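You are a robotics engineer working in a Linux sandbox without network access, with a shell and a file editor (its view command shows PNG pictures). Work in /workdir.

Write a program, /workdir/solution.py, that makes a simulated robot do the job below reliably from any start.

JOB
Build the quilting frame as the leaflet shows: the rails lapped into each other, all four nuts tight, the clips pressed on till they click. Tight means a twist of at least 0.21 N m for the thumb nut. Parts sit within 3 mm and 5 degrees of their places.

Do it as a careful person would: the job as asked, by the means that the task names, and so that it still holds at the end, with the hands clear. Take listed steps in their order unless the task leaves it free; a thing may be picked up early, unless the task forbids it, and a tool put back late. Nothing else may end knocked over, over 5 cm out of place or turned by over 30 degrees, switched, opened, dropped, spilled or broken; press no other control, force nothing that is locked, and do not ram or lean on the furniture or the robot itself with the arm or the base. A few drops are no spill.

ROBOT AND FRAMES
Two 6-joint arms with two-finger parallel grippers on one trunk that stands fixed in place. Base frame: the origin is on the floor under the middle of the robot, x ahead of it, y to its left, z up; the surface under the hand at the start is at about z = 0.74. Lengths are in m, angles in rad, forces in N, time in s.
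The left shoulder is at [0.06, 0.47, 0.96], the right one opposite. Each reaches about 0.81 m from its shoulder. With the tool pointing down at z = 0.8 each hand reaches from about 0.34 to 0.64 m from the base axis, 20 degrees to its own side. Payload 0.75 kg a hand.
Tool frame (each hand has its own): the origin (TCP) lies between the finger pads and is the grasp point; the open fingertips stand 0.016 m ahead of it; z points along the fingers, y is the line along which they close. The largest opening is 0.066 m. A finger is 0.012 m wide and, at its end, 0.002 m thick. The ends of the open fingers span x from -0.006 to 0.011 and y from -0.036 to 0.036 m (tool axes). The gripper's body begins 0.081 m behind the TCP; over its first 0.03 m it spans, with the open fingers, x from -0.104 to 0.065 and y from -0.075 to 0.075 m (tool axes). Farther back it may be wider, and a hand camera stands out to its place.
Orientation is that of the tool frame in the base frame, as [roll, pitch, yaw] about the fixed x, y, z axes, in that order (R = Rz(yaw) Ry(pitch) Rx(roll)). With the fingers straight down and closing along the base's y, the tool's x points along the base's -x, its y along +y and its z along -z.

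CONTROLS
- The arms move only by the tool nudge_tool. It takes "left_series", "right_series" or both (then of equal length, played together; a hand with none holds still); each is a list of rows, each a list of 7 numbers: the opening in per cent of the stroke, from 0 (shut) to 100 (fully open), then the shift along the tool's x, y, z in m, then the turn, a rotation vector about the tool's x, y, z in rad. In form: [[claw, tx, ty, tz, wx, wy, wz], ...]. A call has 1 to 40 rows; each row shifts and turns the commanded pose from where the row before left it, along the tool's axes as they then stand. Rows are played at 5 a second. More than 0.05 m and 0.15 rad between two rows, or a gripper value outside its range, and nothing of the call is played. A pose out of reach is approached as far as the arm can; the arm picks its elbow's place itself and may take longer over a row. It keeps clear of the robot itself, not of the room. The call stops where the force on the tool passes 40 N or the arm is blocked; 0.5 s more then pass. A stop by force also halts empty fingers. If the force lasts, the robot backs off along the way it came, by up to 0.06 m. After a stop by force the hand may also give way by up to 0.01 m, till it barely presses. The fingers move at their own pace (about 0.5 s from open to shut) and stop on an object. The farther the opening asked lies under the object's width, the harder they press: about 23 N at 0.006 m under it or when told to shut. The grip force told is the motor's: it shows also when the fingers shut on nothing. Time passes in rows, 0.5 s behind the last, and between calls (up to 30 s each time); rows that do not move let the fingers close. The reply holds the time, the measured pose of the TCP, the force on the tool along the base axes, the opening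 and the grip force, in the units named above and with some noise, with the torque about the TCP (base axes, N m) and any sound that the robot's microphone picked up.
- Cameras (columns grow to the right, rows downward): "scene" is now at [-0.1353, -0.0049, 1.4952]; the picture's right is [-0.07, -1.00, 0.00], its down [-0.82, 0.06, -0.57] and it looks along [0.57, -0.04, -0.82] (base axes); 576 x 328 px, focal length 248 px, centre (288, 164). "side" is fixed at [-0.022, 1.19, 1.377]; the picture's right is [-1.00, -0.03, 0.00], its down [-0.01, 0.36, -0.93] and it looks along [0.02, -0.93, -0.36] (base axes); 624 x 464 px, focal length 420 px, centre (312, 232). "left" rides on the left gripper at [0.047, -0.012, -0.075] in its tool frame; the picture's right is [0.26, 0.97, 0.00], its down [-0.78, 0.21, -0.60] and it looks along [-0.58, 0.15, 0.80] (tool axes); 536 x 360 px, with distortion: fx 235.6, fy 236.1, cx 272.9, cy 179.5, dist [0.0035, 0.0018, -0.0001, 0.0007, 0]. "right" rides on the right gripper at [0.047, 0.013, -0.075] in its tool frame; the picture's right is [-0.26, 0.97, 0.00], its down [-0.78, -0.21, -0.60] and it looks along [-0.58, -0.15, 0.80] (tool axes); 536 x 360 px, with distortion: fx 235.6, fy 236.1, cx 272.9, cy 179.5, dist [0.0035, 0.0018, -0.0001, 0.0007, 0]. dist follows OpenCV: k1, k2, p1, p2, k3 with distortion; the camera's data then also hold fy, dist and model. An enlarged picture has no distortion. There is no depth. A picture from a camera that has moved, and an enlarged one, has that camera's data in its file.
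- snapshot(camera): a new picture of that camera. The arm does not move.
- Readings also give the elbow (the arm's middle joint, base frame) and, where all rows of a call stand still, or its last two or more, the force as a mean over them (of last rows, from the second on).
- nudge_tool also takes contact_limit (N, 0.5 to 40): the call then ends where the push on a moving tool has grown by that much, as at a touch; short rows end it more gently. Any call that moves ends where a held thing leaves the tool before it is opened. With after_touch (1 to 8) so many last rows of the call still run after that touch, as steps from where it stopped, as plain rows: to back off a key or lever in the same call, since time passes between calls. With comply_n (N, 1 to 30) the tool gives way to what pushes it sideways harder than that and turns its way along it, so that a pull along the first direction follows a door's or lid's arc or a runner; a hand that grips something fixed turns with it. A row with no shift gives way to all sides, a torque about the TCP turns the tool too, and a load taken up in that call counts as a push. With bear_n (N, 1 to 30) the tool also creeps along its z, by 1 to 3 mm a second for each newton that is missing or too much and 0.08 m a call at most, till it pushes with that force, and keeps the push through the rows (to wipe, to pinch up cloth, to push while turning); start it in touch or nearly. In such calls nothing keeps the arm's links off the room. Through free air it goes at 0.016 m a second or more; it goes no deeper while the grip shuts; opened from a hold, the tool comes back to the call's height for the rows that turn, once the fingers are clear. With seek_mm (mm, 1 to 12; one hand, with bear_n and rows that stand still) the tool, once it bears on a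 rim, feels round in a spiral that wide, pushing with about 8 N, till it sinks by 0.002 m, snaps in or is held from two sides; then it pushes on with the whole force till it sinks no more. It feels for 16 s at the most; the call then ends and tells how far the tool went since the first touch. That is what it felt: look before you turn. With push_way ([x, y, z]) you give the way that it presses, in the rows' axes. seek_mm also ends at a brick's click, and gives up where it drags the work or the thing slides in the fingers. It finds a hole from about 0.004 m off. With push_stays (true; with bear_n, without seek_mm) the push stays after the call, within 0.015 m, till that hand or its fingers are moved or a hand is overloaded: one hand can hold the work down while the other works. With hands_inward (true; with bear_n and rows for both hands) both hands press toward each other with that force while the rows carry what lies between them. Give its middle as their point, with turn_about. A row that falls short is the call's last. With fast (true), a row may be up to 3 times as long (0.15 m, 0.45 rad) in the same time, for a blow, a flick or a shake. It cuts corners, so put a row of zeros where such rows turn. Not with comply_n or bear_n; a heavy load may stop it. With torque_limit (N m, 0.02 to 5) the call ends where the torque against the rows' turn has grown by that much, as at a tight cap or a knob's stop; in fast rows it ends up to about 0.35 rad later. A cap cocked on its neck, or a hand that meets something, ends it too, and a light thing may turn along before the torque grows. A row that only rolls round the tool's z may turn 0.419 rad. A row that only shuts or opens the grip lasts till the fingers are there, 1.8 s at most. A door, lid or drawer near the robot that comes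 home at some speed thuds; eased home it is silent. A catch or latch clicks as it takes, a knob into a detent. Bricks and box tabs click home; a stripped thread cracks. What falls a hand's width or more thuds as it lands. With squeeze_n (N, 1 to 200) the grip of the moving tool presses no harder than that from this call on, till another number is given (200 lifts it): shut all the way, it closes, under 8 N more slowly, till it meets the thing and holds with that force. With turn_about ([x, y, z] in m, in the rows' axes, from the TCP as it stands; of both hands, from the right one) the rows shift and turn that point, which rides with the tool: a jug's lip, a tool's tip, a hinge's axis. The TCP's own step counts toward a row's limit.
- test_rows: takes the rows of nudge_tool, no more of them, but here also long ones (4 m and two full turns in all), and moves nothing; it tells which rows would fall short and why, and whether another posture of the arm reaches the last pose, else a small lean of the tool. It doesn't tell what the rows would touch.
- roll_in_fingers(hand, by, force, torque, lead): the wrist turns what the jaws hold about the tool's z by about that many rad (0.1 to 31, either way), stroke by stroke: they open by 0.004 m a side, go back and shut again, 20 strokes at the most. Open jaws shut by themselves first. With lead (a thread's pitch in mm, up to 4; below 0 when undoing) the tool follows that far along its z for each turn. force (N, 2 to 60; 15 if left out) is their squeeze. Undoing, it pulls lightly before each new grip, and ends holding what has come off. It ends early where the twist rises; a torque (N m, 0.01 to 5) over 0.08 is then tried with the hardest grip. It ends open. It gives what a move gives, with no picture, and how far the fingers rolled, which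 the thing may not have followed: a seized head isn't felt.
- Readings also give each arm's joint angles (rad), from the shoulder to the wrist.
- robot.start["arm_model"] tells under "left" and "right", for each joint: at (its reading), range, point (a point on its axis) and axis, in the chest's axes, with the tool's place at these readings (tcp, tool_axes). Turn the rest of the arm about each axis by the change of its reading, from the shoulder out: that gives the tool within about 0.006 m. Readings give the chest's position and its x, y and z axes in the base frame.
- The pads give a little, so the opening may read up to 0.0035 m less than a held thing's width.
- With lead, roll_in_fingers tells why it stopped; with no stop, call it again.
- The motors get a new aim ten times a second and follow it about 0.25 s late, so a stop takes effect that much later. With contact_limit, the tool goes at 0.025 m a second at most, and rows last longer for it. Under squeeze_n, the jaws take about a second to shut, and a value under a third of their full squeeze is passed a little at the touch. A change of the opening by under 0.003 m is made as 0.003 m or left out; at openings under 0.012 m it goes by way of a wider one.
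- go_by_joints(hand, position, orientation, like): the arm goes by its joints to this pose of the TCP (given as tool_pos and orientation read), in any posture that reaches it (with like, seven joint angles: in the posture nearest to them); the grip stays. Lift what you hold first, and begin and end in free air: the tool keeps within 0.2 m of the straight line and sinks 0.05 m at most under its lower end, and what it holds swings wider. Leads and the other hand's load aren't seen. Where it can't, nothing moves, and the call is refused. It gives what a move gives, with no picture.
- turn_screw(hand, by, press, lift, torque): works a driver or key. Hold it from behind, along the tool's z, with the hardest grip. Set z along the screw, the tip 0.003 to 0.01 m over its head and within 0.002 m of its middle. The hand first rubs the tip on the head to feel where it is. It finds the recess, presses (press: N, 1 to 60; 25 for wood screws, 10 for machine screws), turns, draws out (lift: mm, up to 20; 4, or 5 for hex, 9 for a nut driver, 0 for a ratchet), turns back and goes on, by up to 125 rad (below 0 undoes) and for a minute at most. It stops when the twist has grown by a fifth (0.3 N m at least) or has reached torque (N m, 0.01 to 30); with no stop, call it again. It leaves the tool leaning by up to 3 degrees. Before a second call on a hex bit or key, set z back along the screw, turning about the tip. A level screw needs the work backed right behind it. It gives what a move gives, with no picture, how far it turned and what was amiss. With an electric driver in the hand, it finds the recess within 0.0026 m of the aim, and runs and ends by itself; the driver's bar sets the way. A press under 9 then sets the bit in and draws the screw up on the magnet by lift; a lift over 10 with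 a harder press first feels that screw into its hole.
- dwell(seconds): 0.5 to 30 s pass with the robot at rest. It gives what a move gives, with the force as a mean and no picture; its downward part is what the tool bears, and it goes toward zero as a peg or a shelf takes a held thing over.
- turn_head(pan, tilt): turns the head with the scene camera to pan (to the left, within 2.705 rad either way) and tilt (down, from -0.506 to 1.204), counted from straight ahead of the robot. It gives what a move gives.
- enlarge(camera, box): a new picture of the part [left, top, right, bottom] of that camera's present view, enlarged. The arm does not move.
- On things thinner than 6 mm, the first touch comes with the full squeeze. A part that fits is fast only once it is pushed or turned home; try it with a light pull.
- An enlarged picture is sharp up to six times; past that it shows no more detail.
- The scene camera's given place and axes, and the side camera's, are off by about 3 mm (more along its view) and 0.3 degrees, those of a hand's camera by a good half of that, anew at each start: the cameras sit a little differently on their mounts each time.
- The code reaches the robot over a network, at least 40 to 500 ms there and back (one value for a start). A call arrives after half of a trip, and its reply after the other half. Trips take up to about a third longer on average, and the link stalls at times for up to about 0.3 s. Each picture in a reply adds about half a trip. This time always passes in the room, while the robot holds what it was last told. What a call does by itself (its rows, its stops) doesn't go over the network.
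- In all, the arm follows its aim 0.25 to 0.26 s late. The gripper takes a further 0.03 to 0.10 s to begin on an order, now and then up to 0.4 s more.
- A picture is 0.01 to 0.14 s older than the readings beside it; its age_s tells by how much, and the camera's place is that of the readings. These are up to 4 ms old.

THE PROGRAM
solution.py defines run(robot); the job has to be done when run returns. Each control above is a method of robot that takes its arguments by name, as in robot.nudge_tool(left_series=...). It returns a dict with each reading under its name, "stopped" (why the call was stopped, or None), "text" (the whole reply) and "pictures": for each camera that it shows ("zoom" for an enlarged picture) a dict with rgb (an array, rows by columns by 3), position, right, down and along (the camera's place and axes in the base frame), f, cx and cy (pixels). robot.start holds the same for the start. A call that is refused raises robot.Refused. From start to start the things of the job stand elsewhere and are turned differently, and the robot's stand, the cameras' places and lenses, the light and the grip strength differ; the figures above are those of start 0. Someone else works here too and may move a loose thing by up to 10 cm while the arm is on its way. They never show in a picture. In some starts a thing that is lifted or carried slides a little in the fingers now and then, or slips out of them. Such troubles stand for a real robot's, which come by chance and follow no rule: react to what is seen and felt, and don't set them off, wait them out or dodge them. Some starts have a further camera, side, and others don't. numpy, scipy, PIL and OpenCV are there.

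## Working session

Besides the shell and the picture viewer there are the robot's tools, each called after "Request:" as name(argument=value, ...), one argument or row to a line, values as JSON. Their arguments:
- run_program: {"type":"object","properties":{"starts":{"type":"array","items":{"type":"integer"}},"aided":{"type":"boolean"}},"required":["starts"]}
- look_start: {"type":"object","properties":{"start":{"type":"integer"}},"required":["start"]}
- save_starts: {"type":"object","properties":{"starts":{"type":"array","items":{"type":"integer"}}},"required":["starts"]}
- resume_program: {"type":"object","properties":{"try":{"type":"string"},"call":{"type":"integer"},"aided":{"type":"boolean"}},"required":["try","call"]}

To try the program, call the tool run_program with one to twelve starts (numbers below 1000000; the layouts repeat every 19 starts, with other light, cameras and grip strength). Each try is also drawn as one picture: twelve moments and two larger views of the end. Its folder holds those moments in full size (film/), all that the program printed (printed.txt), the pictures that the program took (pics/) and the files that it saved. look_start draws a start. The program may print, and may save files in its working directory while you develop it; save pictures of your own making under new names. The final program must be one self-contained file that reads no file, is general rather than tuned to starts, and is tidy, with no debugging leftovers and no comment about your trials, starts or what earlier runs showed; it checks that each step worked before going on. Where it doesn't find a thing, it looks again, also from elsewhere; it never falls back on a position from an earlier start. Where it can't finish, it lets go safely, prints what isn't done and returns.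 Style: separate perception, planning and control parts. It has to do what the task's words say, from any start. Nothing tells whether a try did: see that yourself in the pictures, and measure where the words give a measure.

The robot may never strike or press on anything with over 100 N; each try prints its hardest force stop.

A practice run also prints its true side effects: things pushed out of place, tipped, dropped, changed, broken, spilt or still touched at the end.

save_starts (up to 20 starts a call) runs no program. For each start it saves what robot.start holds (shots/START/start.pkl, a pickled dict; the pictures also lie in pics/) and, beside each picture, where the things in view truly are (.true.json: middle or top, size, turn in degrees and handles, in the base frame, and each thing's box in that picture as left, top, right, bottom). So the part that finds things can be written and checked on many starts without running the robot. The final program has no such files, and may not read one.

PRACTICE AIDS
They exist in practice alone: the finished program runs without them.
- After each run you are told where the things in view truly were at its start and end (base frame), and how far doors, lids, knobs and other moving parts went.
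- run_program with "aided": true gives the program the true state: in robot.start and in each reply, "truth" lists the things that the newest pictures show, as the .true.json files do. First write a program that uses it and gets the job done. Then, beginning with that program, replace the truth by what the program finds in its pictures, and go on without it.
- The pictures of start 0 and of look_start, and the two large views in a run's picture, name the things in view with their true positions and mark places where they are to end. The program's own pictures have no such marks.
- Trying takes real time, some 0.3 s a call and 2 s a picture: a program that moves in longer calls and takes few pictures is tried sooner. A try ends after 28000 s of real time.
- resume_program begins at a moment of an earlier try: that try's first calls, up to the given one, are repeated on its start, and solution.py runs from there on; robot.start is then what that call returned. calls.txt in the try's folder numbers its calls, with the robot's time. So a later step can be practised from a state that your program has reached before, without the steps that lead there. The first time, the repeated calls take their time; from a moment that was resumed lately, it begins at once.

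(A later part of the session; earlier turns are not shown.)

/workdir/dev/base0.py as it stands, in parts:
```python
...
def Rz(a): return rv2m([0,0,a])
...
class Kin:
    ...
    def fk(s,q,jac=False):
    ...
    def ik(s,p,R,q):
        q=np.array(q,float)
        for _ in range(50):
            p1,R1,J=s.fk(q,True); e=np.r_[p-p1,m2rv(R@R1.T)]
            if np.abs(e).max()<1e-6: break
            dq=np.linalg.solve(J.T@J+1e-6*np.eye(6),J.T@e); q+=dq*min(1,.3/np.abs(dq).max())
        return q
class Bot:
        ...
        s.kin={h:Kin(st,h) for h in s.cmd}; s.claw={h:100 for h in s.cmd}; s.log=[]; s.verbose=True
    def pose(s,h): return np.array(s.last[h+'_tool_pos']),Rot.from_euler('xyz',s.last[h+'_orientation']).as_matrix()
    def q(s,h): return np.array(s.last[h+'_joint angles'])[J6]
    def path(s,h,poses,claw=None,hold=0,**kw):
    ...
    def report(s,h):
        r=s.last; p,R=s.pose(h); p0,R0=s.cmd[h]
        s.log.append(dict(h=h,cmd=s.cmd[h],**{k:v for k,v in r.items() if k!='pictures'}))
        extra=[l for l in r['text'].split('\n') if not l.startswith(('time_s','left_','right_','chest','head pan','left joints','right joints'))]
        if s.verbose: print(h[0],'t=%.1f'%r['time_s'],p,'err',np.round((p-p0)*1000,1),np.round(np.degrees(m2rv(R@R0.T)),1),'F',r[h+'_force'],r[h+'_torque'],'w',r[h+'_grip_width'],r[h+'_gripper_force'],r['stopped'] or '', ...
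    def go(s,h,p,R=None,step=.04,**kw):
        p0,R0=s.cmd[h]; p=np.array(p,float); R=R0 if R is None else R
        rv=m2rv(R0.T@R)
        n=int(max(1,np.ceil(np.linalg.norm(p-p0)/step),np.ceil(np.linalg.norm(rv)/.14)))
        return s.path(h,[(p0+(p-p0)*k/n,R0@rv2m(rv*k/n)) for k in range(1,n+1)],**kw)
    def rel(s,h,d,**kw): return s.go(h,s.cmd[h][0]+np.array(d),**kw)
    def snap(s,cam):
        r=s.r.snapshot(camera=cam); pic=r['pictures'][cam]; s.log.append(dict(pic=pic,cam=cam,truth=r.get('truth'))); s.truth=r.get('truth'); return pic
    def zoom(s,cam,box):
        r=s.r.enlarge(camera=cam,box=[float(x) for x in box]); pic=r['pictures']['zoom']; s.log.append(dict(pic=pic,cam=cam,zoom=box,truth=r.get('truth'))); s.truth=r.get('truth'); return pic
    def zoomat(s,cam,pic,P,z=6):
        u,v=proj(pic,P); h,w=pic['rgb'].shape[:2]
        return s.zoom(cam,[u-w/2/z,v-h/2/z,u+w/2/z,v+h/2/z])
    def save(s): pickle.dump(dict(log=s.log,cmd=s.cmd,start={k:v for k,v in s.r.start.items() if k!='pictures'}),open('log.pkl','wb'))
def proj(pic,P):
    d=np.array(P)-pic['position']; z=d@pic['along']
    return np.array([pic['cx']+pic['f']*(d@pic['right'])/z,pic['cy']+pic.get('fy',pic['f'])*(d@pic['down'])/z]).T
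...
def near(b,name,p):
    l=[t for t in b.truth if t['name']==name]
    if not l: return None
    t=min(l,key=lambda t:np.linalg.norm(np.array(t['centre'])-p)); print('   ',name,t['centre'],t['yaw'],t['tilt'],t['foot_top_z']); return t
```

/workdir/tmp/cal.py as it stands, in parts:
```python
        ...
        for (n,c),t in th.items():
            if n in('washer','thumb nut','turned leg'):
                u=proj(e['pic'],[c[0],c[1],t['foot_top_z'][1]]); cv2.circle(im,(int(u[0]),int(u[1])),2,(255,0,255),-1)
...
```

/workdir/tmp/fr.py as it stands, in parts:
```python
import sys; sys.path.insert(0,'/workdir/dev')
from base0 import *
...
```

```bash
cd /workdir; cat > solution.py <<'EOF'
import sys; sys.path.insert(0,'/workdir/dev')
from base0 import *
def run(robot):
    b=Bot(robot,pickle.load(open('/workdir/runs/009_start0/log.pkl','rb'))['cmd']); h='right'; b.claw[h]=0
    side=b.snap('side')
    s=np.array([.373,-.139,.854])
    def look(z=True):
        if z: b.zoomat('side',side,s,12)
        b.zoom(h,[180,60,360,180]); t=near(b,'thumb nut',s)
    for k in range(4):
        b.rel(h,[0,0,-.005],hold=2); look(k%2)
    for k in range(6):
        b.go(h,b.cmd[h][0]+[0,0,-.0005],b.cmd[h][1]@Rz(.45),hold=2); look(k%3==2)
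    for k in range(3):
        b.last=robot.roll_in_fingers(hand=h,by=6.28,lead=2.5); b.report(h); look()
    b.save()
EOF
```

```text
(no output)
```

Request:
resume_program(
  try="009_start0",
  call=27,
  aided=true,
)

```text
start 0: the program ran to its end; ended at 129 s after 34 calls; force stops 0; side effects: none; picture: runs/010_start0/film.png
truly, at the start (base frame, m): frame base middle [0.5, -0.099, 0.797], turned -17.0 degrees; long rail middle [0.536, 0.098, 0.757], turned 4.0 degrees; short rail middle [0.528, 0.206, 0.757], turned 4.0 degrees; long rail middle [0.532, 0.152, 0.757], turned 4.0 degrees; short rail middle [0.524, 0.26, 0.757], turned 4.0 degrees; turned leg middle [0.594, -0.307, 0.778], turned 92.0 degrees; turned leg middle [0.6, -0.36, 0.778], turned 92.0 degrees; washer middle [0.462, -0.373, 0.757], turned -90.0 degrees; turned leg middle [0.628, -0.423, 0.778], turned 119.0 degrees; washer middle [0.462, -0.427, 0.757], turned -90.0 degrees; turned leg middle [0.587, -0.504, 0.778], turned 117.0 degrees; washer middle [0.462, -0.481, 0.757], turned -90.0 degrees; thumb nut middle [0.517, -0.318, 0.756], turned -76.0 degrees; quilt clip middle [0.369, -0.292, 0.756], turned 112.0 degrees; thumb nut middle [0.537, -0.373, 0.756], turned -90.0 degrees; quilt clip middle [0.387, -0.373, 0.756], turned 0.0 degrees
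truly, at the end (base frame, m): frame base middle [0.499, -0.1, 0.797], turned -16.0 degrees; long rail middle [0.536, 0.098, 0.757], turned 4.0 degrees; short rail middle [0.528, 0.206, 0.757], turned 4.0 degrees; long rail middle [0.532, 0.152, 0.757], turned 4.0 degrees; short rail middle [0.524, 0.26, 0.757], turned 4.0 degrees; turned leg middle [0.594, -0.307, 0.778], turned 92.0 degrees; turned leg middle [0.6, -0.36, 0.778], turned 92.0 degrees; turned leg middle [0.628, -0.423, 0.778], turned 119.0 degrees; turned leg middle [0.587, -0.504, 0.778], turned 117.0 degrees; thumb nut middle [0.39, -0.147, 0.768], turned 15.0 degrees; quilt clip middle [0.369, -0.292, 0.756], turned 112.0 degrees; thumb nut middle [0.537, -0.373, 0.756], turned -90.0 degrees; quilt clip middle [0.387, -0.373, 0.756], turned 0.0 degrees; thumb nut middle [0.537, -0.427, 0.756], turned -90.0 degrees; quilt clip middle [0.387, -0.427, 0.756], turned 0.0 degrees; thumb nut middle [0.537, -0.481, 0.756], turned -90.0 degrees
-0.1, 0.8] [-0.06, 0.1, -0.03] w 0.0266 23.1  
    thumb nut [0.373, -0.137, 0.867] -75.0 1 [0.858, 0.875]
r t=27.4 [ 0.3752 -0.1385  0.8746] err [2.2 0.5 2.6] [-0.5 -0.4  0.3] F [-0.1, 0.4, 6.5] [-0.14, 0.16, 0.02] w 0.0266 22.9  
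    thumb nut [0.373, -0.137, 0.862] -75.0 1 [0.854, 0.871]
r t=28.8 [ 0.3754 -0.1382  0.8738] err [2.4 0.8 6.8] [-0.2 -0.6  0.2] F [-1.9, -1.6, 13.9] [-0.17, 0.13, -0.01] w 0.0266 22.7  
    thumb nut [0.373, -0.137, 0.862] -75.0 2 [0.853, 0.87]
r t=30.1 [ 0.377  -0.1369  0.8726] err [ 4.   2.1 10.6] [ 0.2 -1.   0.2] F [-1.0, -0.9, 15.2] [-0.22, 0.12, -0.02] w 0.0266 22.8  
    thumb nut [0.375, -0.136, 0.862] -74.0 8 [0.851, 0.872]
r t=32.2 [ 0.3804 -0.1386  0.8726] err [ 7.4  0.4 11.1] [ 0.4 -1.4 -0.1] F [-1.0, -0.8, 13.5] [-0.07, 0.04, -0.01] w 0.0266 23.6  
    thumb nut [0.377, -0.136, 0.862] -99.0 10 [0.851, 0.872]
r t=34.1 [ 0.3825 -0.1411  0.8722] err [ 9.5 -2.1 11.2] [ 0.4 -1.5 -0.2] F [1.2, -4.2, 16.6] [-0.16, 0.18, 0.03] w 0.0266 22.5  
    thumb nut [0.38, -0.138, 0.862] -125.0 10 [0.851, 0.873]
r t=36.0 [ 0.3837 -0.1445  0.8717] err [10.7 -5.5 11.2] [-0.  -1.3 -0.4] F [-1.1, -4.4, 15.5] [-0.07, 0.15, 0.02] w 0.0266 23.1  
    thumb nut [0.382, -0.14, 0.861] -150.0 13 [0.85, 0.873]
r t=38.1 [ 0.3844 -0.1467  0.8707] err [11.4 -7.7 10.7] [-0.2 -1.2 -0.3] F [-1.1, -6.8, 14.4] [-0.15, 0.19, 0.11] w 0.0266 23.0  
    thumb nut [0.383, -0.142, 0.861] -175.0 14 [0.849, 0.873]
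r t=40.0 [ 0.382  -0.1449  0.8682] err [ 9.  -5.9  8.7] [-0.3 -1.  -0.2] F [-2.9, -6.1, 12.5] [0.02, 0.05, 0.05] w 0.0266 23.4  
    thumb nut [0.382, -0.141, 0.862] 158.0 2 [0.853, 0.87]
r t=41.9 [ 0.3823 -0.1427  0.8657] err [ 9.3 -3.7  6.7] [ 0.1 -1.1 -0.8] F [0.5, -0.8, 8.0] [-0.09, 0.1, 0.0] w 0.0262 23.1  
    thumb nut [0.383, -0.139, 0.861] 131.0 13 [0.85, 0.872]
r t=60.1 [ 0.3767 -0.1382  0.8629] err [3.7 0.8 3.9] [  0.5  -0.4 179.8] F [-1.5, -1.9, 2.0] [0.11, 0.02, -0.01] w 0.0074 14.2 the grip shut on nothing ['fingers rolled: 0.0', 'strokes: 0', 'stopped: the grip shut on nothing']
    thumb nut [0.39, -0.146, 0.768] 15.0 180 [0.76, 0.776]
r t=99.2 [ 0.3745 -0.1436  0.8578] err [ 1.5 -4.6 -1.2] [   0.1    0.3 -178.7] F [-0.1, -0.6, -0.8] [0.02, -0.02, -0.02] w 0.0547 0.0  ['fingers rolled: 6.283', 'strokes: 4']
r t=128.3 [ 0.3737 -0.1429  0.8553] err [ 0.7 -3.9 -3.7] [   0.2    0.2 -176.9] F [1.8, 1.5, 0.4] [0.05, -0.04, 0.02] w 0.0144 0.1  ['fingers rolled: 6.283', 'strokes: 4']
    thumb nut [0.39, -0.147, 0.768] 15.0 180 [0.76, 0.776]
```

```bash
cd /workdir; python3 - <<'EOF'
import pickle, numpy as np, cv2
L=pickle.load(open('runs/010_start0/log.pkl','rb'))['log']
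s=[cv2.resize(e['pic']['rgb'][60:400,140:480],(260,260),interpolation=cv2.INTER_AREA) for e in L if e.get('cam')=='side' and 'zoom' in e]
cv2.imwrite('tmp/a.png',np.hstack(s)[...,::-1])
EOF
```

```text
(no output)
```

View /workdir/tmp/a.png

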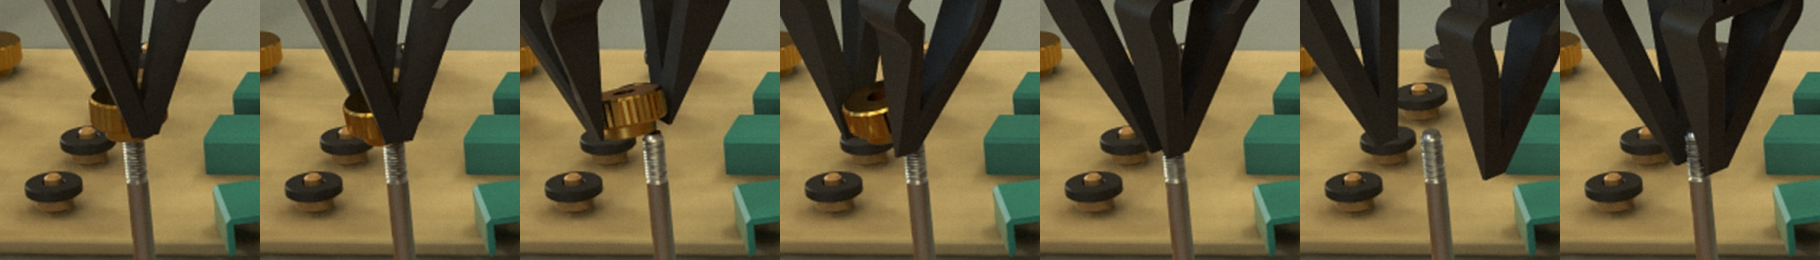

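```bash
cd /workdir
python3 - <<'EOF'
import sys; sys.path.insert(0,'/workdir/dev')
from base0 import *
import cv2
L=pickle.load(open('runs/006_start19/log.pkl','rb'))['log']
P=[e['pic']['rgb'] for e in L if 'pic' in e]
m=np.percentile(np.array(P),70,axis=0)
a=(255*(m/255)**.6).astype(np.uint8)
L=pickle.load(open('runs/009_start38/log.pkl','rb'))['log']
P=[e['pic'] for e in L if e.get('cam')=='right']
b=(255*(P[0]['rgb']/255)**.6).astype(np.uint8)
def grid(a):
    a=cv2.resize(a,None,fx=1.75,fy=1.75,interpolation=cv2.INTER_CUBIC)
    for x in range(0,536,50): cv2.line(a,(int(x*1.75),0),(int(x*1.75),8),(255,255,0)); cv2.putText(a,str(x),(int(x*1.75),20),0,.4,(255,255,0))
    for y in range(0,360,50): cv2.line(a,(0,int(y*1.75)),(8,int(y*1.75)),(255,255,0)); cv2.putText(a,str(y),(10,int(y*1.75)),0,.4,(255,255,0))
    return a
top=np.hstack([grid(a),grid(b)])
bot=np.hstack([P[1]['rgb'],P[4]['rgb'],P[6]['rgb']]); bot=cv2.resize(bot,(top.shape[1],int(360*top.shape[1]/bot.shape[1])))
cv2.imwrite('tmp/a.png',np.vstack([top,bot])[...,::-1])
print({k:v for k,v in P[1].items() if k!='rgb'})
# mount constancy
for s in range(6):
    d=pickle.load(open(f'shots/{s}/start.pkl','rb'))
    for h in('left','right'):
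        R=Rot.from_euler('xyz',d[h+'_orientation']).as_matrix(); p=d['pictures'][h]
        print(h,R.T@(p['position']-d[h+'_tool_pos']),R.T@p['right'],R.T@p['along'],p['f'],p['cx'],p['cy'])
EOF
```

```text
{'position': array([ 0.3253, -0.1517,  0.9916]), 'right': array([-0.2696,  0.9629, -0.0098]), 'down': array([0.7776, 0.2236, 0.5877]), 'along': array([ 0.5681,  0.1508, -0.809 ]), 'f': 701.7, 'cx': 276.8, 'cy': 355.2, 'age_s': 0.035}
left [ 0.0467 -0.012  -0.0768] [0.2565 0.9666 0.0015] [-0.5776  0.152   0.8019] 235.6 272.9 179.5
right [ 0.0461  0.0125 -0.0762] [-0.2556  0.9668 -0.0002] [-0.5784 -0.1527  0.8013] 235.6 272.9 179.5
left [ 0.0466 -0.0129 -0.0765] [ 0.2541  0.9672 -0.0011] [-0.578   0.1528  0.8016] 235.6 272.9 179.5
right [ 0.0465  0.0116 -0.0764] [-0.2584  0.9661 -0.0012] [-0.5765 -0.1533  0.8026] 235.6 272.9 179.5
left [ 0.0466 -0.0129 -0.0763] [ 0.2566  0.9666 -0.0023] [-0.5766  0.155   0.8023] 235.6 272.9 179.5
right [ 0.0464  0.0119 -0.076 ] [-0.2569  0.9665 -0.0017] [-0.5762 -0.1518  0.803 ] 235.6 272.9 179.5
left [ 0.0474 -0.0122 -0.0765] [0.255  0.9669 0.0012] [-0.5761  0.151   0.8034] 235.6 272.9 179.5
right [ 0.0479  0.0132 -0.076 ] [-0.2564  0.9665  0.001 ] [-0.5774 -0.1539  0.8019] 235.6 272.9 179.5
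left [ 0.0477 -0.0123 -0.0767] [0.2557 0.9668 0.0011] [-0.5773  0.1518  0.8023] 235.6 272.9 179.5
right [ 0.0481  0.0128 -0.0764] [-0.2571  0.9664  0.0004] [-0.5778 -0.1541  0.8014] 235.6 272.9 179.5
left [ 0.047  -0.0118 -0.0766] [ 0.2563  0.9666 -0.0001] [-0.5765  0.153   0.8026] 235.6 272.9 179.5
right [ 0.0471  0.0134 -0.0762] [-0.2557  0.9668 -0.0013] [-0.5772 -0.1515  0.8024] 235.6 272.9 179.5
```

View /workdir/tmp/a.png

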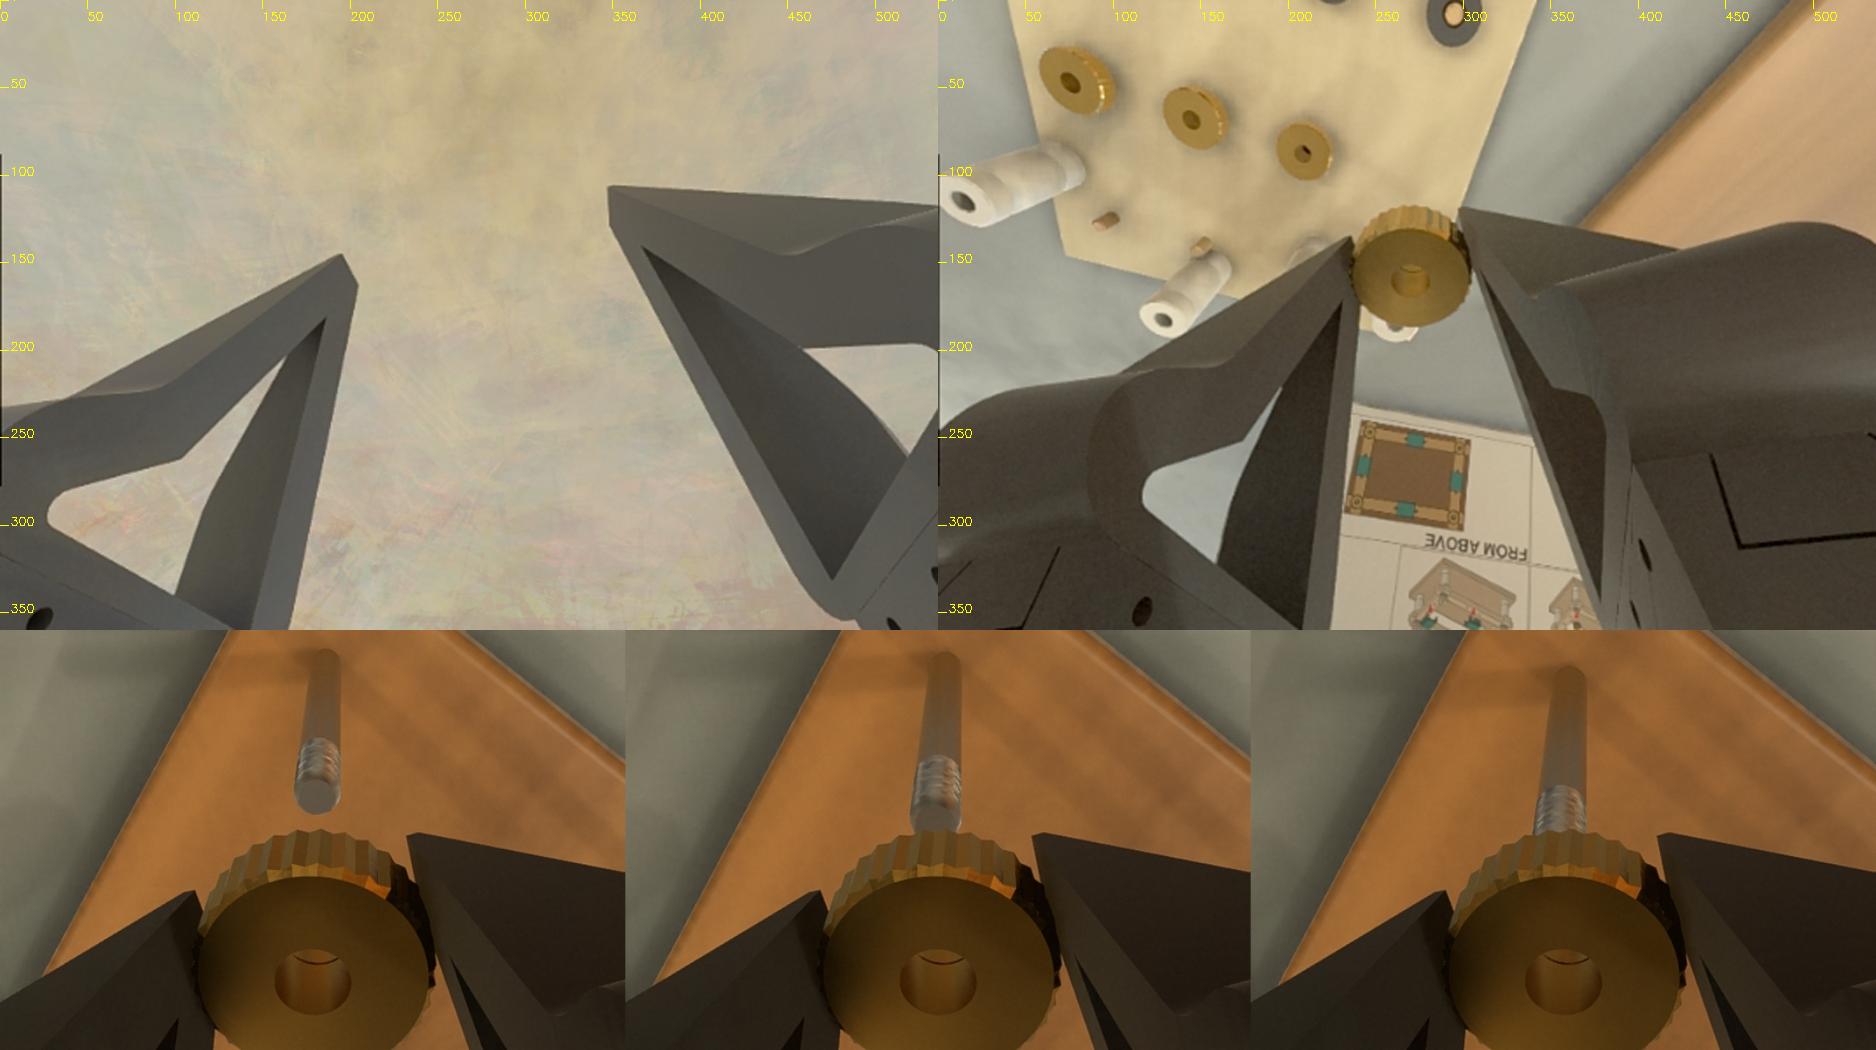

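```bash
cd /workdir; mkdir -p src
cat > src/00_head.py <<'EOF'
"""Builds the quilting frame: legs, long rails, short rails, washers, thumb nuts, clips."""
import itertools

import cv2
import numpy as np
from scipy import ndimage
from scipy.spatial.transform import Rotation

MM = 0.001
DEG = np.pi / 180
X, Y, Z = np.eye(3)


# ======================================================================================
# Geometry
# ======================================================================================

def unit(v):
    return v / np.maximum(np.linalg.norm(v, axis=-1, keepdims=True), 1e-12)


def size(v):
    return float(np.linalg.norm(v))


def wrap(angle, period=2 * np.pi):
    return (angle + period / 2) % period - period / 2


def rotation(vector):
    return cv2.Rodrigues(np.asarray(vector, float))[0]


def rotation_vector(matrix):
    v = np.array([matrix[2, 1] - matrix[1, 2], matrix[0, 2] - matrix[2, 0], matrix[1, 0] - matrix[0, 1]]) / 2
    sine, cosine = size(v), (np.trace(matrix) - 1) / 2
    if cosine < -0.9:
        return Rotation.from_matrix(matrix).as_rotvec()
    return v * np.arctan2(sine, cosine) / max(sine, 1e-12)


def pose(position=(0, 0, 0), axes=np.eye(3)):
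    T = np.eye(4)
    T[:3, :3], T[:3, 3] = axes, position
    return T


def inverse(T):
    return pose(-T[:3, :3].T @ T[:3, 3], T[:3, :3].T)


def apply(T, points):
    return np.asarray(points) @ T[:3, :3].T + T[:3, 3]


def shifted(T, offset):
    return pose(T[:3, 3] + offset, T[:3, :3])


def turned(T, vector, about=None):
    """T turned by a rotation vector about a point, by default its own origin."""
    about = T[:3, 3] if about is None else about
    R = rotation(vector)
    return pose(about + R @ (T[:3, 3] - about), R @ T[:3, :3])


def difference(A, B):
    """The shift and the rotation vector that lead from pose B to pose A."""
    return np.concatenate([A[:3, 3] - B[:3, 3], rotation_vector(A[:3, :3] @ B[:3, :3].T)])


def moved(T, step):
    return pose(T[:3, 3] + step[:3], rotation(step[3:]) @ T[:3, :3])


def heading(v):
    return np.arctan2(v[1], v[0])


def swing(a, b):
    """The shortest rotation vector that takes direction a to direction b."""
    axis = np.cross(a, b)
    return unit(axis) * np.arctan2(size(axis), a @ b)


def twists(point, axes=np.eye(3)):
    """Twists, taken at the origin, of shifts along the axes and of turns about them through the point."""
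    J = np.zeros((6, 6))
    J[:3, :3], J[3:, 3:] = axes, axes
    J[:3, 3:] = np.cross(point, axes.T).T
    return J

EOF
cat > tmp/fit0.py <<'EOF'
import sys,pickle; exec(open('/workdir/src/00_head.py').read())
np.set_printoptions(precision=2,suppress=True,linewidth=200)
J6=[0,1,3,4,5,6]
def cyl_outline(eye,c,r,z0,z1,b,n=24):
    r-=b;z0+=b;z1-=b
    e=eye[:2]-c; rho=size(e); phi=heading(e); half=np.arccos(min(1,r/rho))
    a=phi+np.linspace(0,2*np.pi,n,endpoint=False); near=np.abs(wrap(a-phi))<half
    rad=np.c_[np.cos(a),np.sin(a),0*a]
    P=np.r_[c,0]+r*rad+np.where(near,z0,z1)[:,None]*Z; T=np.cross(Z,rad); O=rad+np.where(near,-1,1)[:,None]*Z
    k=int((z1-z0)/.008)
    if k and half>0:
        for s in(-1,1):
            d=np.array([np.cos(phi+s*half),np.sin(phi+s*half),0]); zz=z0+(np.arange(k)+.5)/k*(z1-z0)
            P=np.r_[P,np.r_[c,0]+r*d+zz[:,None]*Z];T=np.r_[T,np.tile(Z,(k,1))];O=np.r_[O,np.tile(d,(k,1))]
    N=unit(np.cross(T,P-eye)); N*=np.sign((N*O).sum(1))[:,None]
    return P+b*N,T,N
def box_outline(eye,lo,hi,b,step=.012):
    lo=np.array(lo)+b;hi=np.array(hi)-b;P=[];T=[];O=[];E=np.eye(3)
    for k in range(3):
        i,j=(k+1)%3,(k+2)%3
        for si in(0,1):
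            for sj in(0,1):
                fi=eye[i]>hi[i] if si else eye[i]<lo[i]; fj=eye[j]>hi[j] if sj else eye[j]<lo[j]
                if fi!=fj:
                    n=max(1,int((hi[k]-lo[k])/step))
                    for t in (np.arange(n)+.5)/n:
                        p=np.zeros(3);p[i]=(lo,hi)[si][i];p[j]=(lo,hi)[sj][j];p[k]=lo[k]+t*(hi[k]-lo[k]);P.append(p);T.append(E[k]);O.append(E[i]*(2*si-1)+E[j]*(2*sj-1))
    P,T,O=map(np.array,(P,T,O))
    N=unit(np.cross(T,P-eye)); N*=np.sign((N*O).sum(1))[:,None]
    return P+b*N,T,N
def project(pic,C,P):
    q=apply(inverse(C),P); x=q[:,:2]/q[:,2:]
    if 'dist' in pic:
        k1,k2,p1,p2,_=pic['dist']; r2=(x**2).sum(1); a,b=x.T
        x=x*(1+k1*r2+k2*r2*r2)[:,None]+np.c_[2*p1*a*b+p2*(r2+2*a*a),p1*(r2+2*b*b)+2*p2*a*b]
    return x*[pic['f'],pic.get('fy',pic['f'])]+[pic['cx']-OFF,pic['cy']-OFF],q[:,2]
OFF=.5
def campose(p): return pose(p['position'],Rotation.from_matrix(np.array([p['right'],p['down'],p['along']]).T).as_matrix())
DARK=np.array([-1,-1,-1])/3;TEAL=np.array([-1,1,0]);YEL=np.array([0,1,-1.3]);ORG=np.array([1,0,-1])
def samples(t,eye):
    T=pose([*t['centre'][:2],t['foot_top_z'][0]],rotation(Z*t['yaw']*DEG)); e=apply(inverse(T),eye); c=np.zeros(2); out=[]
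    n=t['name']
    if n=='washer': out.append((cyl_outline(e,c,.012,0,.005,.001),DARK))
    if n=='turned leg': out.append((cyl_outline(e,c,.005,.06,.06,0,12),DARK))
    if n=='thumb nut': out.append((cyl_outline(e,c,.0138,.005,.016,.001),YEL))
    if n=='quilt clip': out.append((box_outline(e,[-.02,-.0155,0],[.02,.0155,.017],.0005,.008),TEAL))
    if n=='frame base': out.append((box_outline(e,[-.135,-.1,0],[.135,.1,.02],.003),ORG))
    return [(apply(T,P),Tn@T[:3,:3].T,N@T[:3,:3].T,np.tile(w,(len(P),1))) for (P,Tn,N),w in out]
def fit(pic,things,mask,dbg=None):
    C=campose(pic); F=cv2.GaussianBlur(np.log(pic['rgb'].astype(np.float32)+12),(0,0),.8)
    for L in(12,8,4,2.5,2):
        S=[(s,k) for k,t in enumerate(things) for s in samples(t,C[:3,3])]
        P,T,N,W=[np.concatenate([s[i] for s,k in S]) for i in range(4)]; idx=np.concatenate([[k]*len(s[0]) for s,k in S])
        u,z=project(pic,C,P); t=unit(project(pic,C,P+1e-4*T)[0]-u); n=t[:,::-1]*[1,-1]; n*=np.sign(((project(pic,C,P+1e-4*N)[0]-u)*n).sum(1))[:,None]
        ok=(z>.03)&(u>5).all(1)&(u<[530,354]).all(1); ok[ok]=~mask[u[ok,1].astype(int),u[ok,0].astype(int)]
        P,N,W,u,n,idx,z=[a[ok] for a in(P,N,W,u,n,idx,z)]
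        s=np.arange(-L-1,L+1.01,.5); g=(u[:,None]+n[:,None]*s[None,:,None]).astype(np.float32)
        pr=(cv2.remap(F,g[...,0],g[...,1],cv2.INTER_LINEAR,borderMode=cv2.BORDER_REPLICATE)*W[:,None]).sum(2)
        d=pr[:,:-2]-pr[:,2:]; k=d[:,1:-1].argmax(1)+1; r=np.arange(len(k)); a,b,c=d[r,k-1],d[r,k],d[r,k+1]
        off=s[1:-1][k]+.25*(a-c)/np.minimum(a-2*b+c,-1e-6); good=(b>.04)&(b>=a)&(b>=c)
        tgt=u+n*off[:,None]
        P,N,n,tgt,idx,z=[a[good] for a in(P,N,n,tgt,idx,z)]
        for it in range(6):
            res=((project(pic,C,P)[0]-tgt)*n).sum(1)
            J=np.array([(((project(pic,moved(C,e*1e-5),P)[0]-tgt)*n).sum(1)-res)/1e-5 for e in np.eye(6)]).T
            w=1/(1+(res/(L/4))**2)
            C=moved(C,-np.linalg.solve(J.T@(J*w[:,None])+np.eye(6)*100,J.T@(w*res)))
    if dbg is not None:
        im=cv2.resize(pic['rgb'],None,fx=2,fy=2)
        for p,r in zip(project(pic,C,P)[0],res): cv2.circle(im,tuple((p*2+.5).round().astype(int)),1,(0,255,0) if abs(r)<.7 else (255,0,0),-1)
        dbg.append(im)
    return C,dict(P=P,N=N,n=n,tgt=tgt,idx=idx,res=res)
if __name__=='__main__':
  for run in['006_start0','006_start19']:
    D=pickle.load(open(f'runs/{run}/log.pkl','rb')); L=D['log']
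    things=list({(t['name'],tuple(t['centre'])):t for e in L for t in e.get('truth') or []}.values())
    m=np.percentile(np.array([e['pic']['rgb'] for e in L if 'pic' in e]),70,axis=0).mean(2)<70
    mask=ndimage.binary_dilation(m,iterations=5)
    out=[];dbg=[]
    for i,e in enumerate(L):
        if 'pic' in e:
            C,o=fit(e['pic'],things,mask,dbg); o.update(C=C,pic={k:v for k,v in e['pic'].items() if k!='rgb'},q=np.array(L[i-1]['right_joint angles'])[J6]); out.append(o)
            d=difference(C,campose(e['pic']))
            if i<30: print(len(o['res']),'%.2f'%np.median(abs(o['res'])),d[:3]*1000,d[3:]/DEG,o['q'])
    pickle.dump((out,things,D['start']),open(f'tmp/{run}.fit','wb'))
  cv2.imwrite('tmp/a.png',dbg[3][...,::-1])
EOF
python3 tmp/fit0.py
```

```text
212 0.54 [-4.55  4.73  2.55] [-1.85 -1.32  1.4 ] [ 0.22  0.04  1.93  0.04  0.98 -1.82]
152 0.56 [-3.18  4.25  1.02] [-1.59 -0.93  1.12] [ 0.12  0.09  2.13  0.36  0.38 -0.4 ]
203 0.58 [-3.75  7.5  -3.18] [-2.3  -1.43  1.08] [0.21 0.35 1.55 0.02 1.22 0.21]
206 0.56 [-3.95  5.31  1.04] [-1.42 -1.3   1.53] [ 0.37  0.05  2.04 -0.24  0.8  -0.96]
175 0.37 [-4.95 -0.01  1.29] [-0.84 -1.46  1.56] [0.11 0.17 1.85 0.11 0.84 1.4 ]
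219 0.45 [-3.02  3.94  2.15] [-1.83 -0.9   1.61] [ 0.11  0.18  1.92  0.17  0.76 -1.78]
215 0.45 [-3.12  0.76  3.52] [-0.51 -0.56  2.14] [ 0.17 -0.13  2.5  -0.06  0.09  1.6 ]
168 0.51 [-5.48  4.93  0.41] [-1.94 -1.55  1.26] [ 0.09  0.2   1.8   0.1   0.89 -0.67]
226 0.49 [-4.59  3.74  1.87] [-0.31 -0.88  2.24] [ 0.63  0.12  2.14 -0.87  0.81  2.78]
114 0.59 [-1.9   9.29 -0.39] [-2.6  -0.99  0.68] [ 0.15  0.39  1.59 -0.02  1.05  0.09]
208 0.47 [-1.79  4.52  2.7 ] [-1.71 -0.76  1.39] [ 0.19  0.25  1.71 -0.02  1.04 -1.24]
222 0.45 [-0.95  7.62 -1.3 ] [-0.73 -0.44  1.65] [ 0.76 -0.07  2.39 -1.07  0.76  1.43]
239 0.41 [-3.06  4.55  1.79] [-0.59 -0.15  2.04] [ 0.35 -0.27  2.6  -1.17  0.2   1.37]
246 0.39 [-2.86  4.36  1.3 ] [-0.66 -0.46  1.97] [ 0.32 -0.27  2.59 -0.92  0.18  1.1 ]
219 0.38 [-0.76  2.2   2.84] [-1.69 -1.28  1.48] [ 0.21  0.04  1.91  0.05  0.98 -1.83]
159 0.46 [-3.08  2.35 -0.71] [-1.77 -1.23  1.21] [ 0.12  0.09  2.13  0.36  0.37 -0.39]
215 0.34 [-2.9   4.45 -1.88] [-2.08 -1.23  1.34] [0.21 0.35 1.55 0.02 1.22 0.21]
217 0.40 [-2.58  2.79  1.06] [-1.34 -1.63  1.63] [ 0.38  0.05  2.04 -0.25  0.8  -0.94]
188 0.29 [-2.91  2.17  0.81] [-1.28 -1.1   1.63] [0.11 0.17 1.85 0.12 0.84 1.39]
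234 0.38 [0.09 1.71 2.56] [-1.75 -0.94  1.67] [ 0.11  0.18  1.92  0.17  0.76 -1.77]
221 0.30 [-2.92  2.39  2.81] [-0.77 -0.61  2.22] [ 0.17 -0.14  2.5  -0.1   0.09  1.65]
177 0.39 [-4.87  3.43  0.33] [-2.18 -1.73  1.24] [ 0.09  0.2   1.8   0.09  0.89 -0.67]
230 0.31 [-3.87  6.1   1.1 ] [-0.54 -0.74  2.35] [ 0.64  0.13  2.14 -0.89  0.82  2.79]
124 0.53 [-2.7   7.03 -1.26] [-2.62 -1.31  0.85] [ 0.15  0.38  1.59 -0.03  1.05  0.11]
212 0.39 [-0.59  2.65  2.7 ] [-1.79 -1.08  1.45] [ 0.19  0.25  1.71 -0.03  1.04 -1.23]
230 0.31 [-2.9   4.67 -1.25] [-0.71 -0.65  2.07] [ 0.78 -0.07  2.39 -1.08  0.77  1.46]
247 0.23 [-4.    3.69 -0.3 ] [-0.89 -0.53  2.16] [ 0.36 -0.27  2.61 -1.23  0.21  1.44]
241 0.24 [-3.67  3.35 -0.48] [-0.93 -0.75  2.08] [ 0.33 -0.27  2.58 -0.91  0.2   1.09]
```

View /workdir/tmp/a.png

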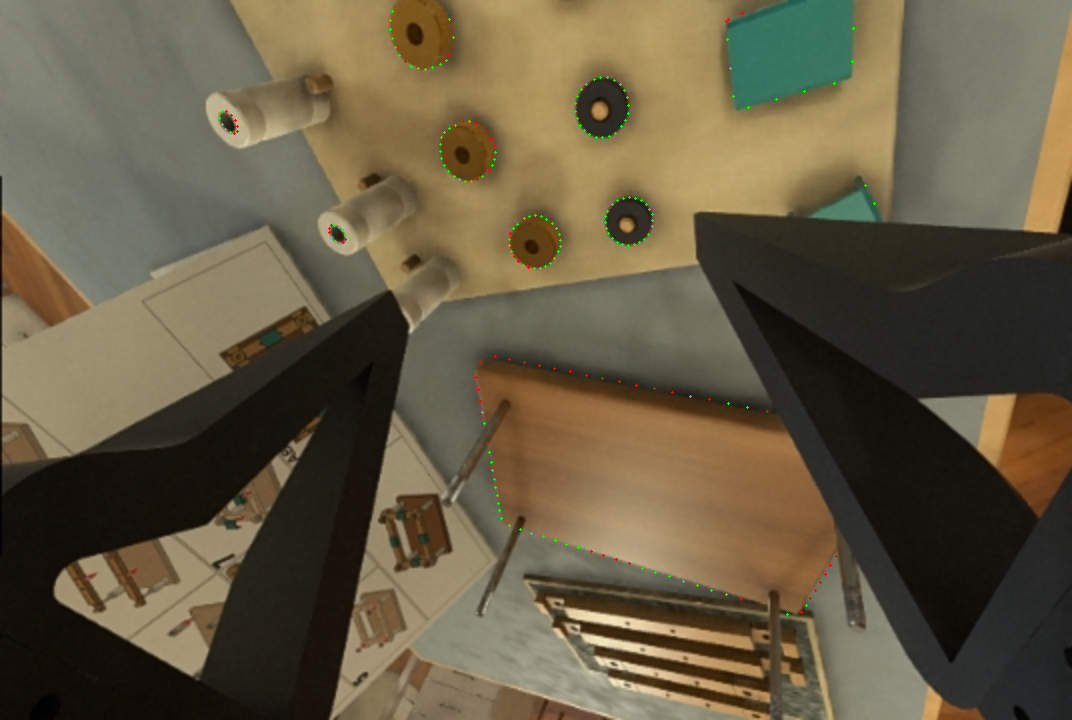

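```bash
cd /workdir; cat > tmp/ba.py <<'EOF'
import sys; sys.path.insert(0,'/workdir/dev'); sys.path.insert(0,'/workdir/tmp')
from base0 import Kin
from fit0 import *
np.set_printoptions(precision=2,suppress=True,linewidth=200)
M=pose([.0471,.0125,-.0755],rotation([-0.4484,-0.5828,1.759]))
for run in['006_start0','006_start19']:
    out,things,start=pickle.load(open(f'tmp/{run}.fit','rb')); K=Kin(start,'right')
    out=[o for o in out if len(o['res'])>100 and np.median(abs(o['res']))<.7]
    nt=len(things); blocks={}
    rows=[]
    for o in out:
        C0=campose(o['pic']); T=C0@inverse(M); q=K.ik(T[:3,3],T[:3,:3],o['q']); p,R,J=K.fk(q,True)
        C=o['C']; P,n,tgt=o['P'],o['n'],o['tgt']
        f=lambda C,P: ((project(o['pic'],C,P)[0]-tgt)*n).sum(1)
        res=f(C,P); Jc=np.array([(f(moved(C,e*1e-5),P)-res)/1e-5 for e in np.eye(6)]).T
        Jt=np.zeros((len(P),nt*4))
        cen=np.array([t['centre'] for t in things])[o['idx']]
        for k,d in enumerate([X,Y,np.cross(Z,P-cen)*10,o['N']]): Jt[np.arange(len(P)),o['idx']*4+k]=(f(C,P+d*1e-5)-res)/1e-5
        Jq=J.copy(); Jq[:3]+=np.cross(J[3:].T,C0[:3,3]-p).T
        A=J[3:].T; 
        # gravity torque: masses at hand, wrist, elbow
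        def lever(pt,upto): 
            t=np.array([(J[:3,i]+np.cross(A[i],pt-p))[2] for i in range(6)]); t[upto:]=0; return -t
        wr=p-R[:,2]*.2; sh=K.pt[1]; el=sh+.306*(np.sin(q[1]+.197)*np.array([np.cos(q[0]),np.sin(q[0]),0])+Z*np.cos(q[1]+.197))
        tau=9.8*(1.0*lever(p-R[:,2]*.11,6)+.8*lever(wr,3)+1.*lever(el,2))
        B=dict(off=Jq,mount=np.kron(np.eye(2),R),base=np.block([[np.eye(3),np.cross(np.eye(3),C0[:3,3]-sh).T],[np.zeros((3,3)),np.eye(3)]]),shift=np.eye(6)[:,:3],grav=Jq*tau,gain=Jq*(q-[0,.2,1.8,0,.8,0]),sign=Jq*np.sign(tau))
        w=np.sqrt(1/(1+(res/1)**2))
        rows.append((res*w,Jc*w[:,None],Jt*w[:,None],B,difference(C,C0),q,tau,Jq,p+R[:,2]*.06-C0[:3,3]))
    def solve(names,free=False):
        A=[];b=[]
        for i,(res,Jc,Jt,B,d,*_) in enumerate(rows):
            Fm=np.zeros((len(res),6*len(rows)*free))
            if free: Fm[:,6*i:6*i+6]=Jc
            A.append(np.hstack([Jt,Fm]+[Jc@B[k] for k in names])); b.append(res-Jc@d)
        A=np.vstack(A);b=np.concatenate(b); lam=np.r_[np.full(nt*4,1/.0005**2),np.full(A.shape[1]-nt*4,1/.03**2)]
        x=-np.linalg.solve(A.T@A+np.diag(lam),A.T@b); return x,np.std(A@x+b)
    xf,s=solve([],True); print('free',s,len(rows)); print({t['name']:round(xf[4*i+3]*1000,2) for i,t in enumerate(things)})
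    df=xf[nt*4:].reshape(-1,6)
    for names in(['off'],['off','mount'],['off','mount','shift'],['off','mount','base'],['off','mount','shift','grav'],['off','mount','shift','gain'],['off','mount','shift','sign'],['off','mount','shift','grav','sign'],['off','mount','base','grav','gain','sign']):
        x,s=solve(names); x=x[nt*4:]
        E=np.array([d-np.hstack([r[3][k] for k in names])@x for d,r in zip(df,rows)])
        tip=np.array([e[:3]+np.cross(e[3:],r[8]) for e,r in zip(E,rows)])
        print(names,'%.3f'%s,'tip',tip.std(0)*1000,'deg',E[:,3:].std(0)/DEG); 
        if len(names)>=3 : print('      ',(x*1000).round(1))
EOF
python3 tmp/ba.py
```

```text
free 0.32756996177718645 33
{'frame base': np.float64(-0.65), 'long rail': np.float64(-0.0), 'short rail': np.float64(-0.0), 'turned leg': np.float64(-0.64), 'washer': np.float64(-0.28), 'thumb nut': np.float64(-0.46), 'quilt clip': np.float64(-0.56)}
['off'] 1.409 tip [1.23 1.84 1.53] deg [0.55 2.   0.39]
['off', 'mount'] 1.068 tip [1.13 1.47 1.4 ] deg [0.51 1.93 0.38]
['off', 'mount', 'shift'] 1.033 tip [1.18 1.48 1.41] deg [0.54 1.94 0.37]
       [ 15.6  -6.2   1.1 -23.8 -12.7  -1.4  -1.9   1.4  -2.3  -0.9   7.5  -1.5  -4.1  -3.   -2.3]
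['off', 'mount', 'base'] 1.013 tip [1.24 1.48 1.34] deg [0.49 1.92 0.39]
       [  8.4   8.   -3.3 -23.5 -12.8  -1.2  -2.3   0.9  -2.8  -3.    8.7  -1.3  -6.6  -4.   -6.2   2.5 -17.1   8.4]
['off', 'mount', 'shift', 'grav'] 1.034 tip [1.19 1.36 1.48] deg [0.54 1.93 0.37]
       [ 14.3  -9.4   1.2 -23.8 -13.3  -1.8  -2.    1.5  -2.3  -0.4   7.4  -1.9  -2.9  -2.2  -2.4  -0.    0.2   0.6   2.5  -0.5   1.1]
['off', 'mount', 'shift', 'gain'] 1.029 tip [1.2  1.49 1.46] deg [0.53 1.92 0.39]
       [ 14.4  -7.9   2.5 -23.8 -10.3  -1.6  -2.    1.3  -4.3  -1.1   7.6  -1.7  -2.4  -2.1  -4.6   0.1   0.8  -0.4   0.    3.7  -0.2]
['off', 'mount', 'shift', 'sign'] 1.033 tip [1.19 1.48 1.41] deg [0.54 1.94 0.37]
       [ 15.5  -3.    0.4 -23.8 -12.7  -1.5  -2.    1.4  -2.3  -0.9   7.6  -1.5  -4.2  -3.   -2.4  -0.   -3.    0.4  -0.1  -0.2   0.1]
['off', 'mount', 'shift', 'grav', 'sign'] 1.033 tip [1.19 1.35 1.48] deg [0.54 1.93 0.37]
       [ 14.3  -4.9   0.7 -23.9 -13.4  -1.8  -2.    1.5  -2.4  -0.3   7.4  -1.9  -2.8  -2.2  -2.5  -0.    0.3   0.6   3.4  -0.9   0.9  -0.   -4.9   0.7  -0.3   0.2   0.1]
['off', 'mount', 'base', 'grav', 'gain', 'sign'] 0.982 tip [1.37 1.04 1.5 ] deg [0.45 1.92 0.39]
       [  6.2  19.9  -1.  -23.8 -18.8  -3.1  -2.5   0.9  -0.6  -1.9   7.8  -3.2  -5.9  -2.6  -7.5  11.4 -42.3   6.2  -0.   -1.9   2.   19.4   2.    1.2   1.9   3.8  -9.6  -0.9  -6.2  -0.2  -0.   19.9  -1.
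  -0.7   0.4  -0.9]
free 0.3018132660175818 33
{'frame base': np.float64(-0.7), 'long rail': np.float64(-0.0), 'short rail': np.float64(-0.0), 'turned leg': np.float64(-0.48), 'washer': np.float64(-0.05), 'thumb nut': np.float64(-0.33), 'quilt clip': np.float64(-0.45)}
['off'] 0.566 tip [0.84 0.82 0.78] deg [0.37 0.2  0.09]
['off', 'mount'] 0.403 tip [0.42 0.39 0.55] deg [0.34 0.22 0.1 ]
['off', 'mount', 'shift'] 0.378 tip [0.41 0.34 0.54] deg [0.34 0.23 0.1 ]
       [ 10.8  -0.8  -0.8 -24.5 -13.5  -3.9   0.4   0.1  -1.6  -0.7   2.6  -3.9  -2.4  -1.2  -1.3]
['off', 'mount', 'base'] 0.372 tip [0.39 0.29 0.56] deg [0.35 0.22 0.09]
       [  5.6  -3.1  -0.3 -24.3 -13.5  -3.1   0.5   0.3  -1.5  -0.1   2.2  -3.1  -2.   -0.5  -0.4  -4.5   2.6   5.6]
['off', 'mount', 'shift', 'grav'] 0.370 tip [0.4  0.34 0.55] deg [0.34 0.23 0.08]
       [  9.6   1.9  -1.7 -24.5 -13.6  -4.2   0.4   0.2  -1.   -0.2   2.3  -4.2  -2.4  -0.6  -0.2  -0.   -0.2   0.1   3.8   0.5  -2.4]
['off', 'mount', 'shift', 'gain'] 0.373 tip [0.41 0.32 0.54] deg [0.34 0.24 0.08]
       [ 10.4   1.8  -2.7 -24.5 -13.4  -3.7   0.3   0.1  -1.3  -0.7   2.8  -3.7  -2.8  -1.1  -0.3  -0.   -1.8   0.   -0.6   0.   -0.3]
['off', 'mount', 'shift', 'sign'] 0.374 tip [0.45 0.33 0.54] deg [0.32 0.26 0.11]
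       [ 10.9  -0.3  -0.4 -24.5 -13.5  -3.7   0.2   0.1  -1.5  -0.8   3.2  -3.7  -2.3  -1.2  -1.1  -0.   -0.3  -0.4   0.2   0.   -1. ]
['off', 'mount', 'shift', 'grav', 'sign'] 0.362 tip [0.44 0.36 0.56] deg [0.32 0.25 0.09]
       [ 10.3   0.7  -0.4 -24.5 -13.7  -3.8   0.2   0.2  -1.1  -0.3   2.9  -3.8  -1.9  -0.9  -0.1  -0.   -0.1   0.    4.7  -0.8   0.1  -0.    0.7  -0.4  -0.2   0.5  -1. ]
['off', 'mount', 'base', 'grav', 'gain', 'sign'] 0.358 tip [0.41 0.32 0.57] deg [0.32 0.24 0.1 ]
       [  5.4  -3.1   2.6 -24.2 -12.7  -2.8   0.3   0.3  -1.4  -0.2   2.6  -2.8  -1.1  -0.5  -0.8  -3.7   0.3   5.4  -0.    0.4  -0.7   3.5  -0.6   0.1   2.9  -1.7   0.3  -0.4   0.8  -0.2  -0.   -3.1   2.6
  -0.3   0.4  -0.7]
```

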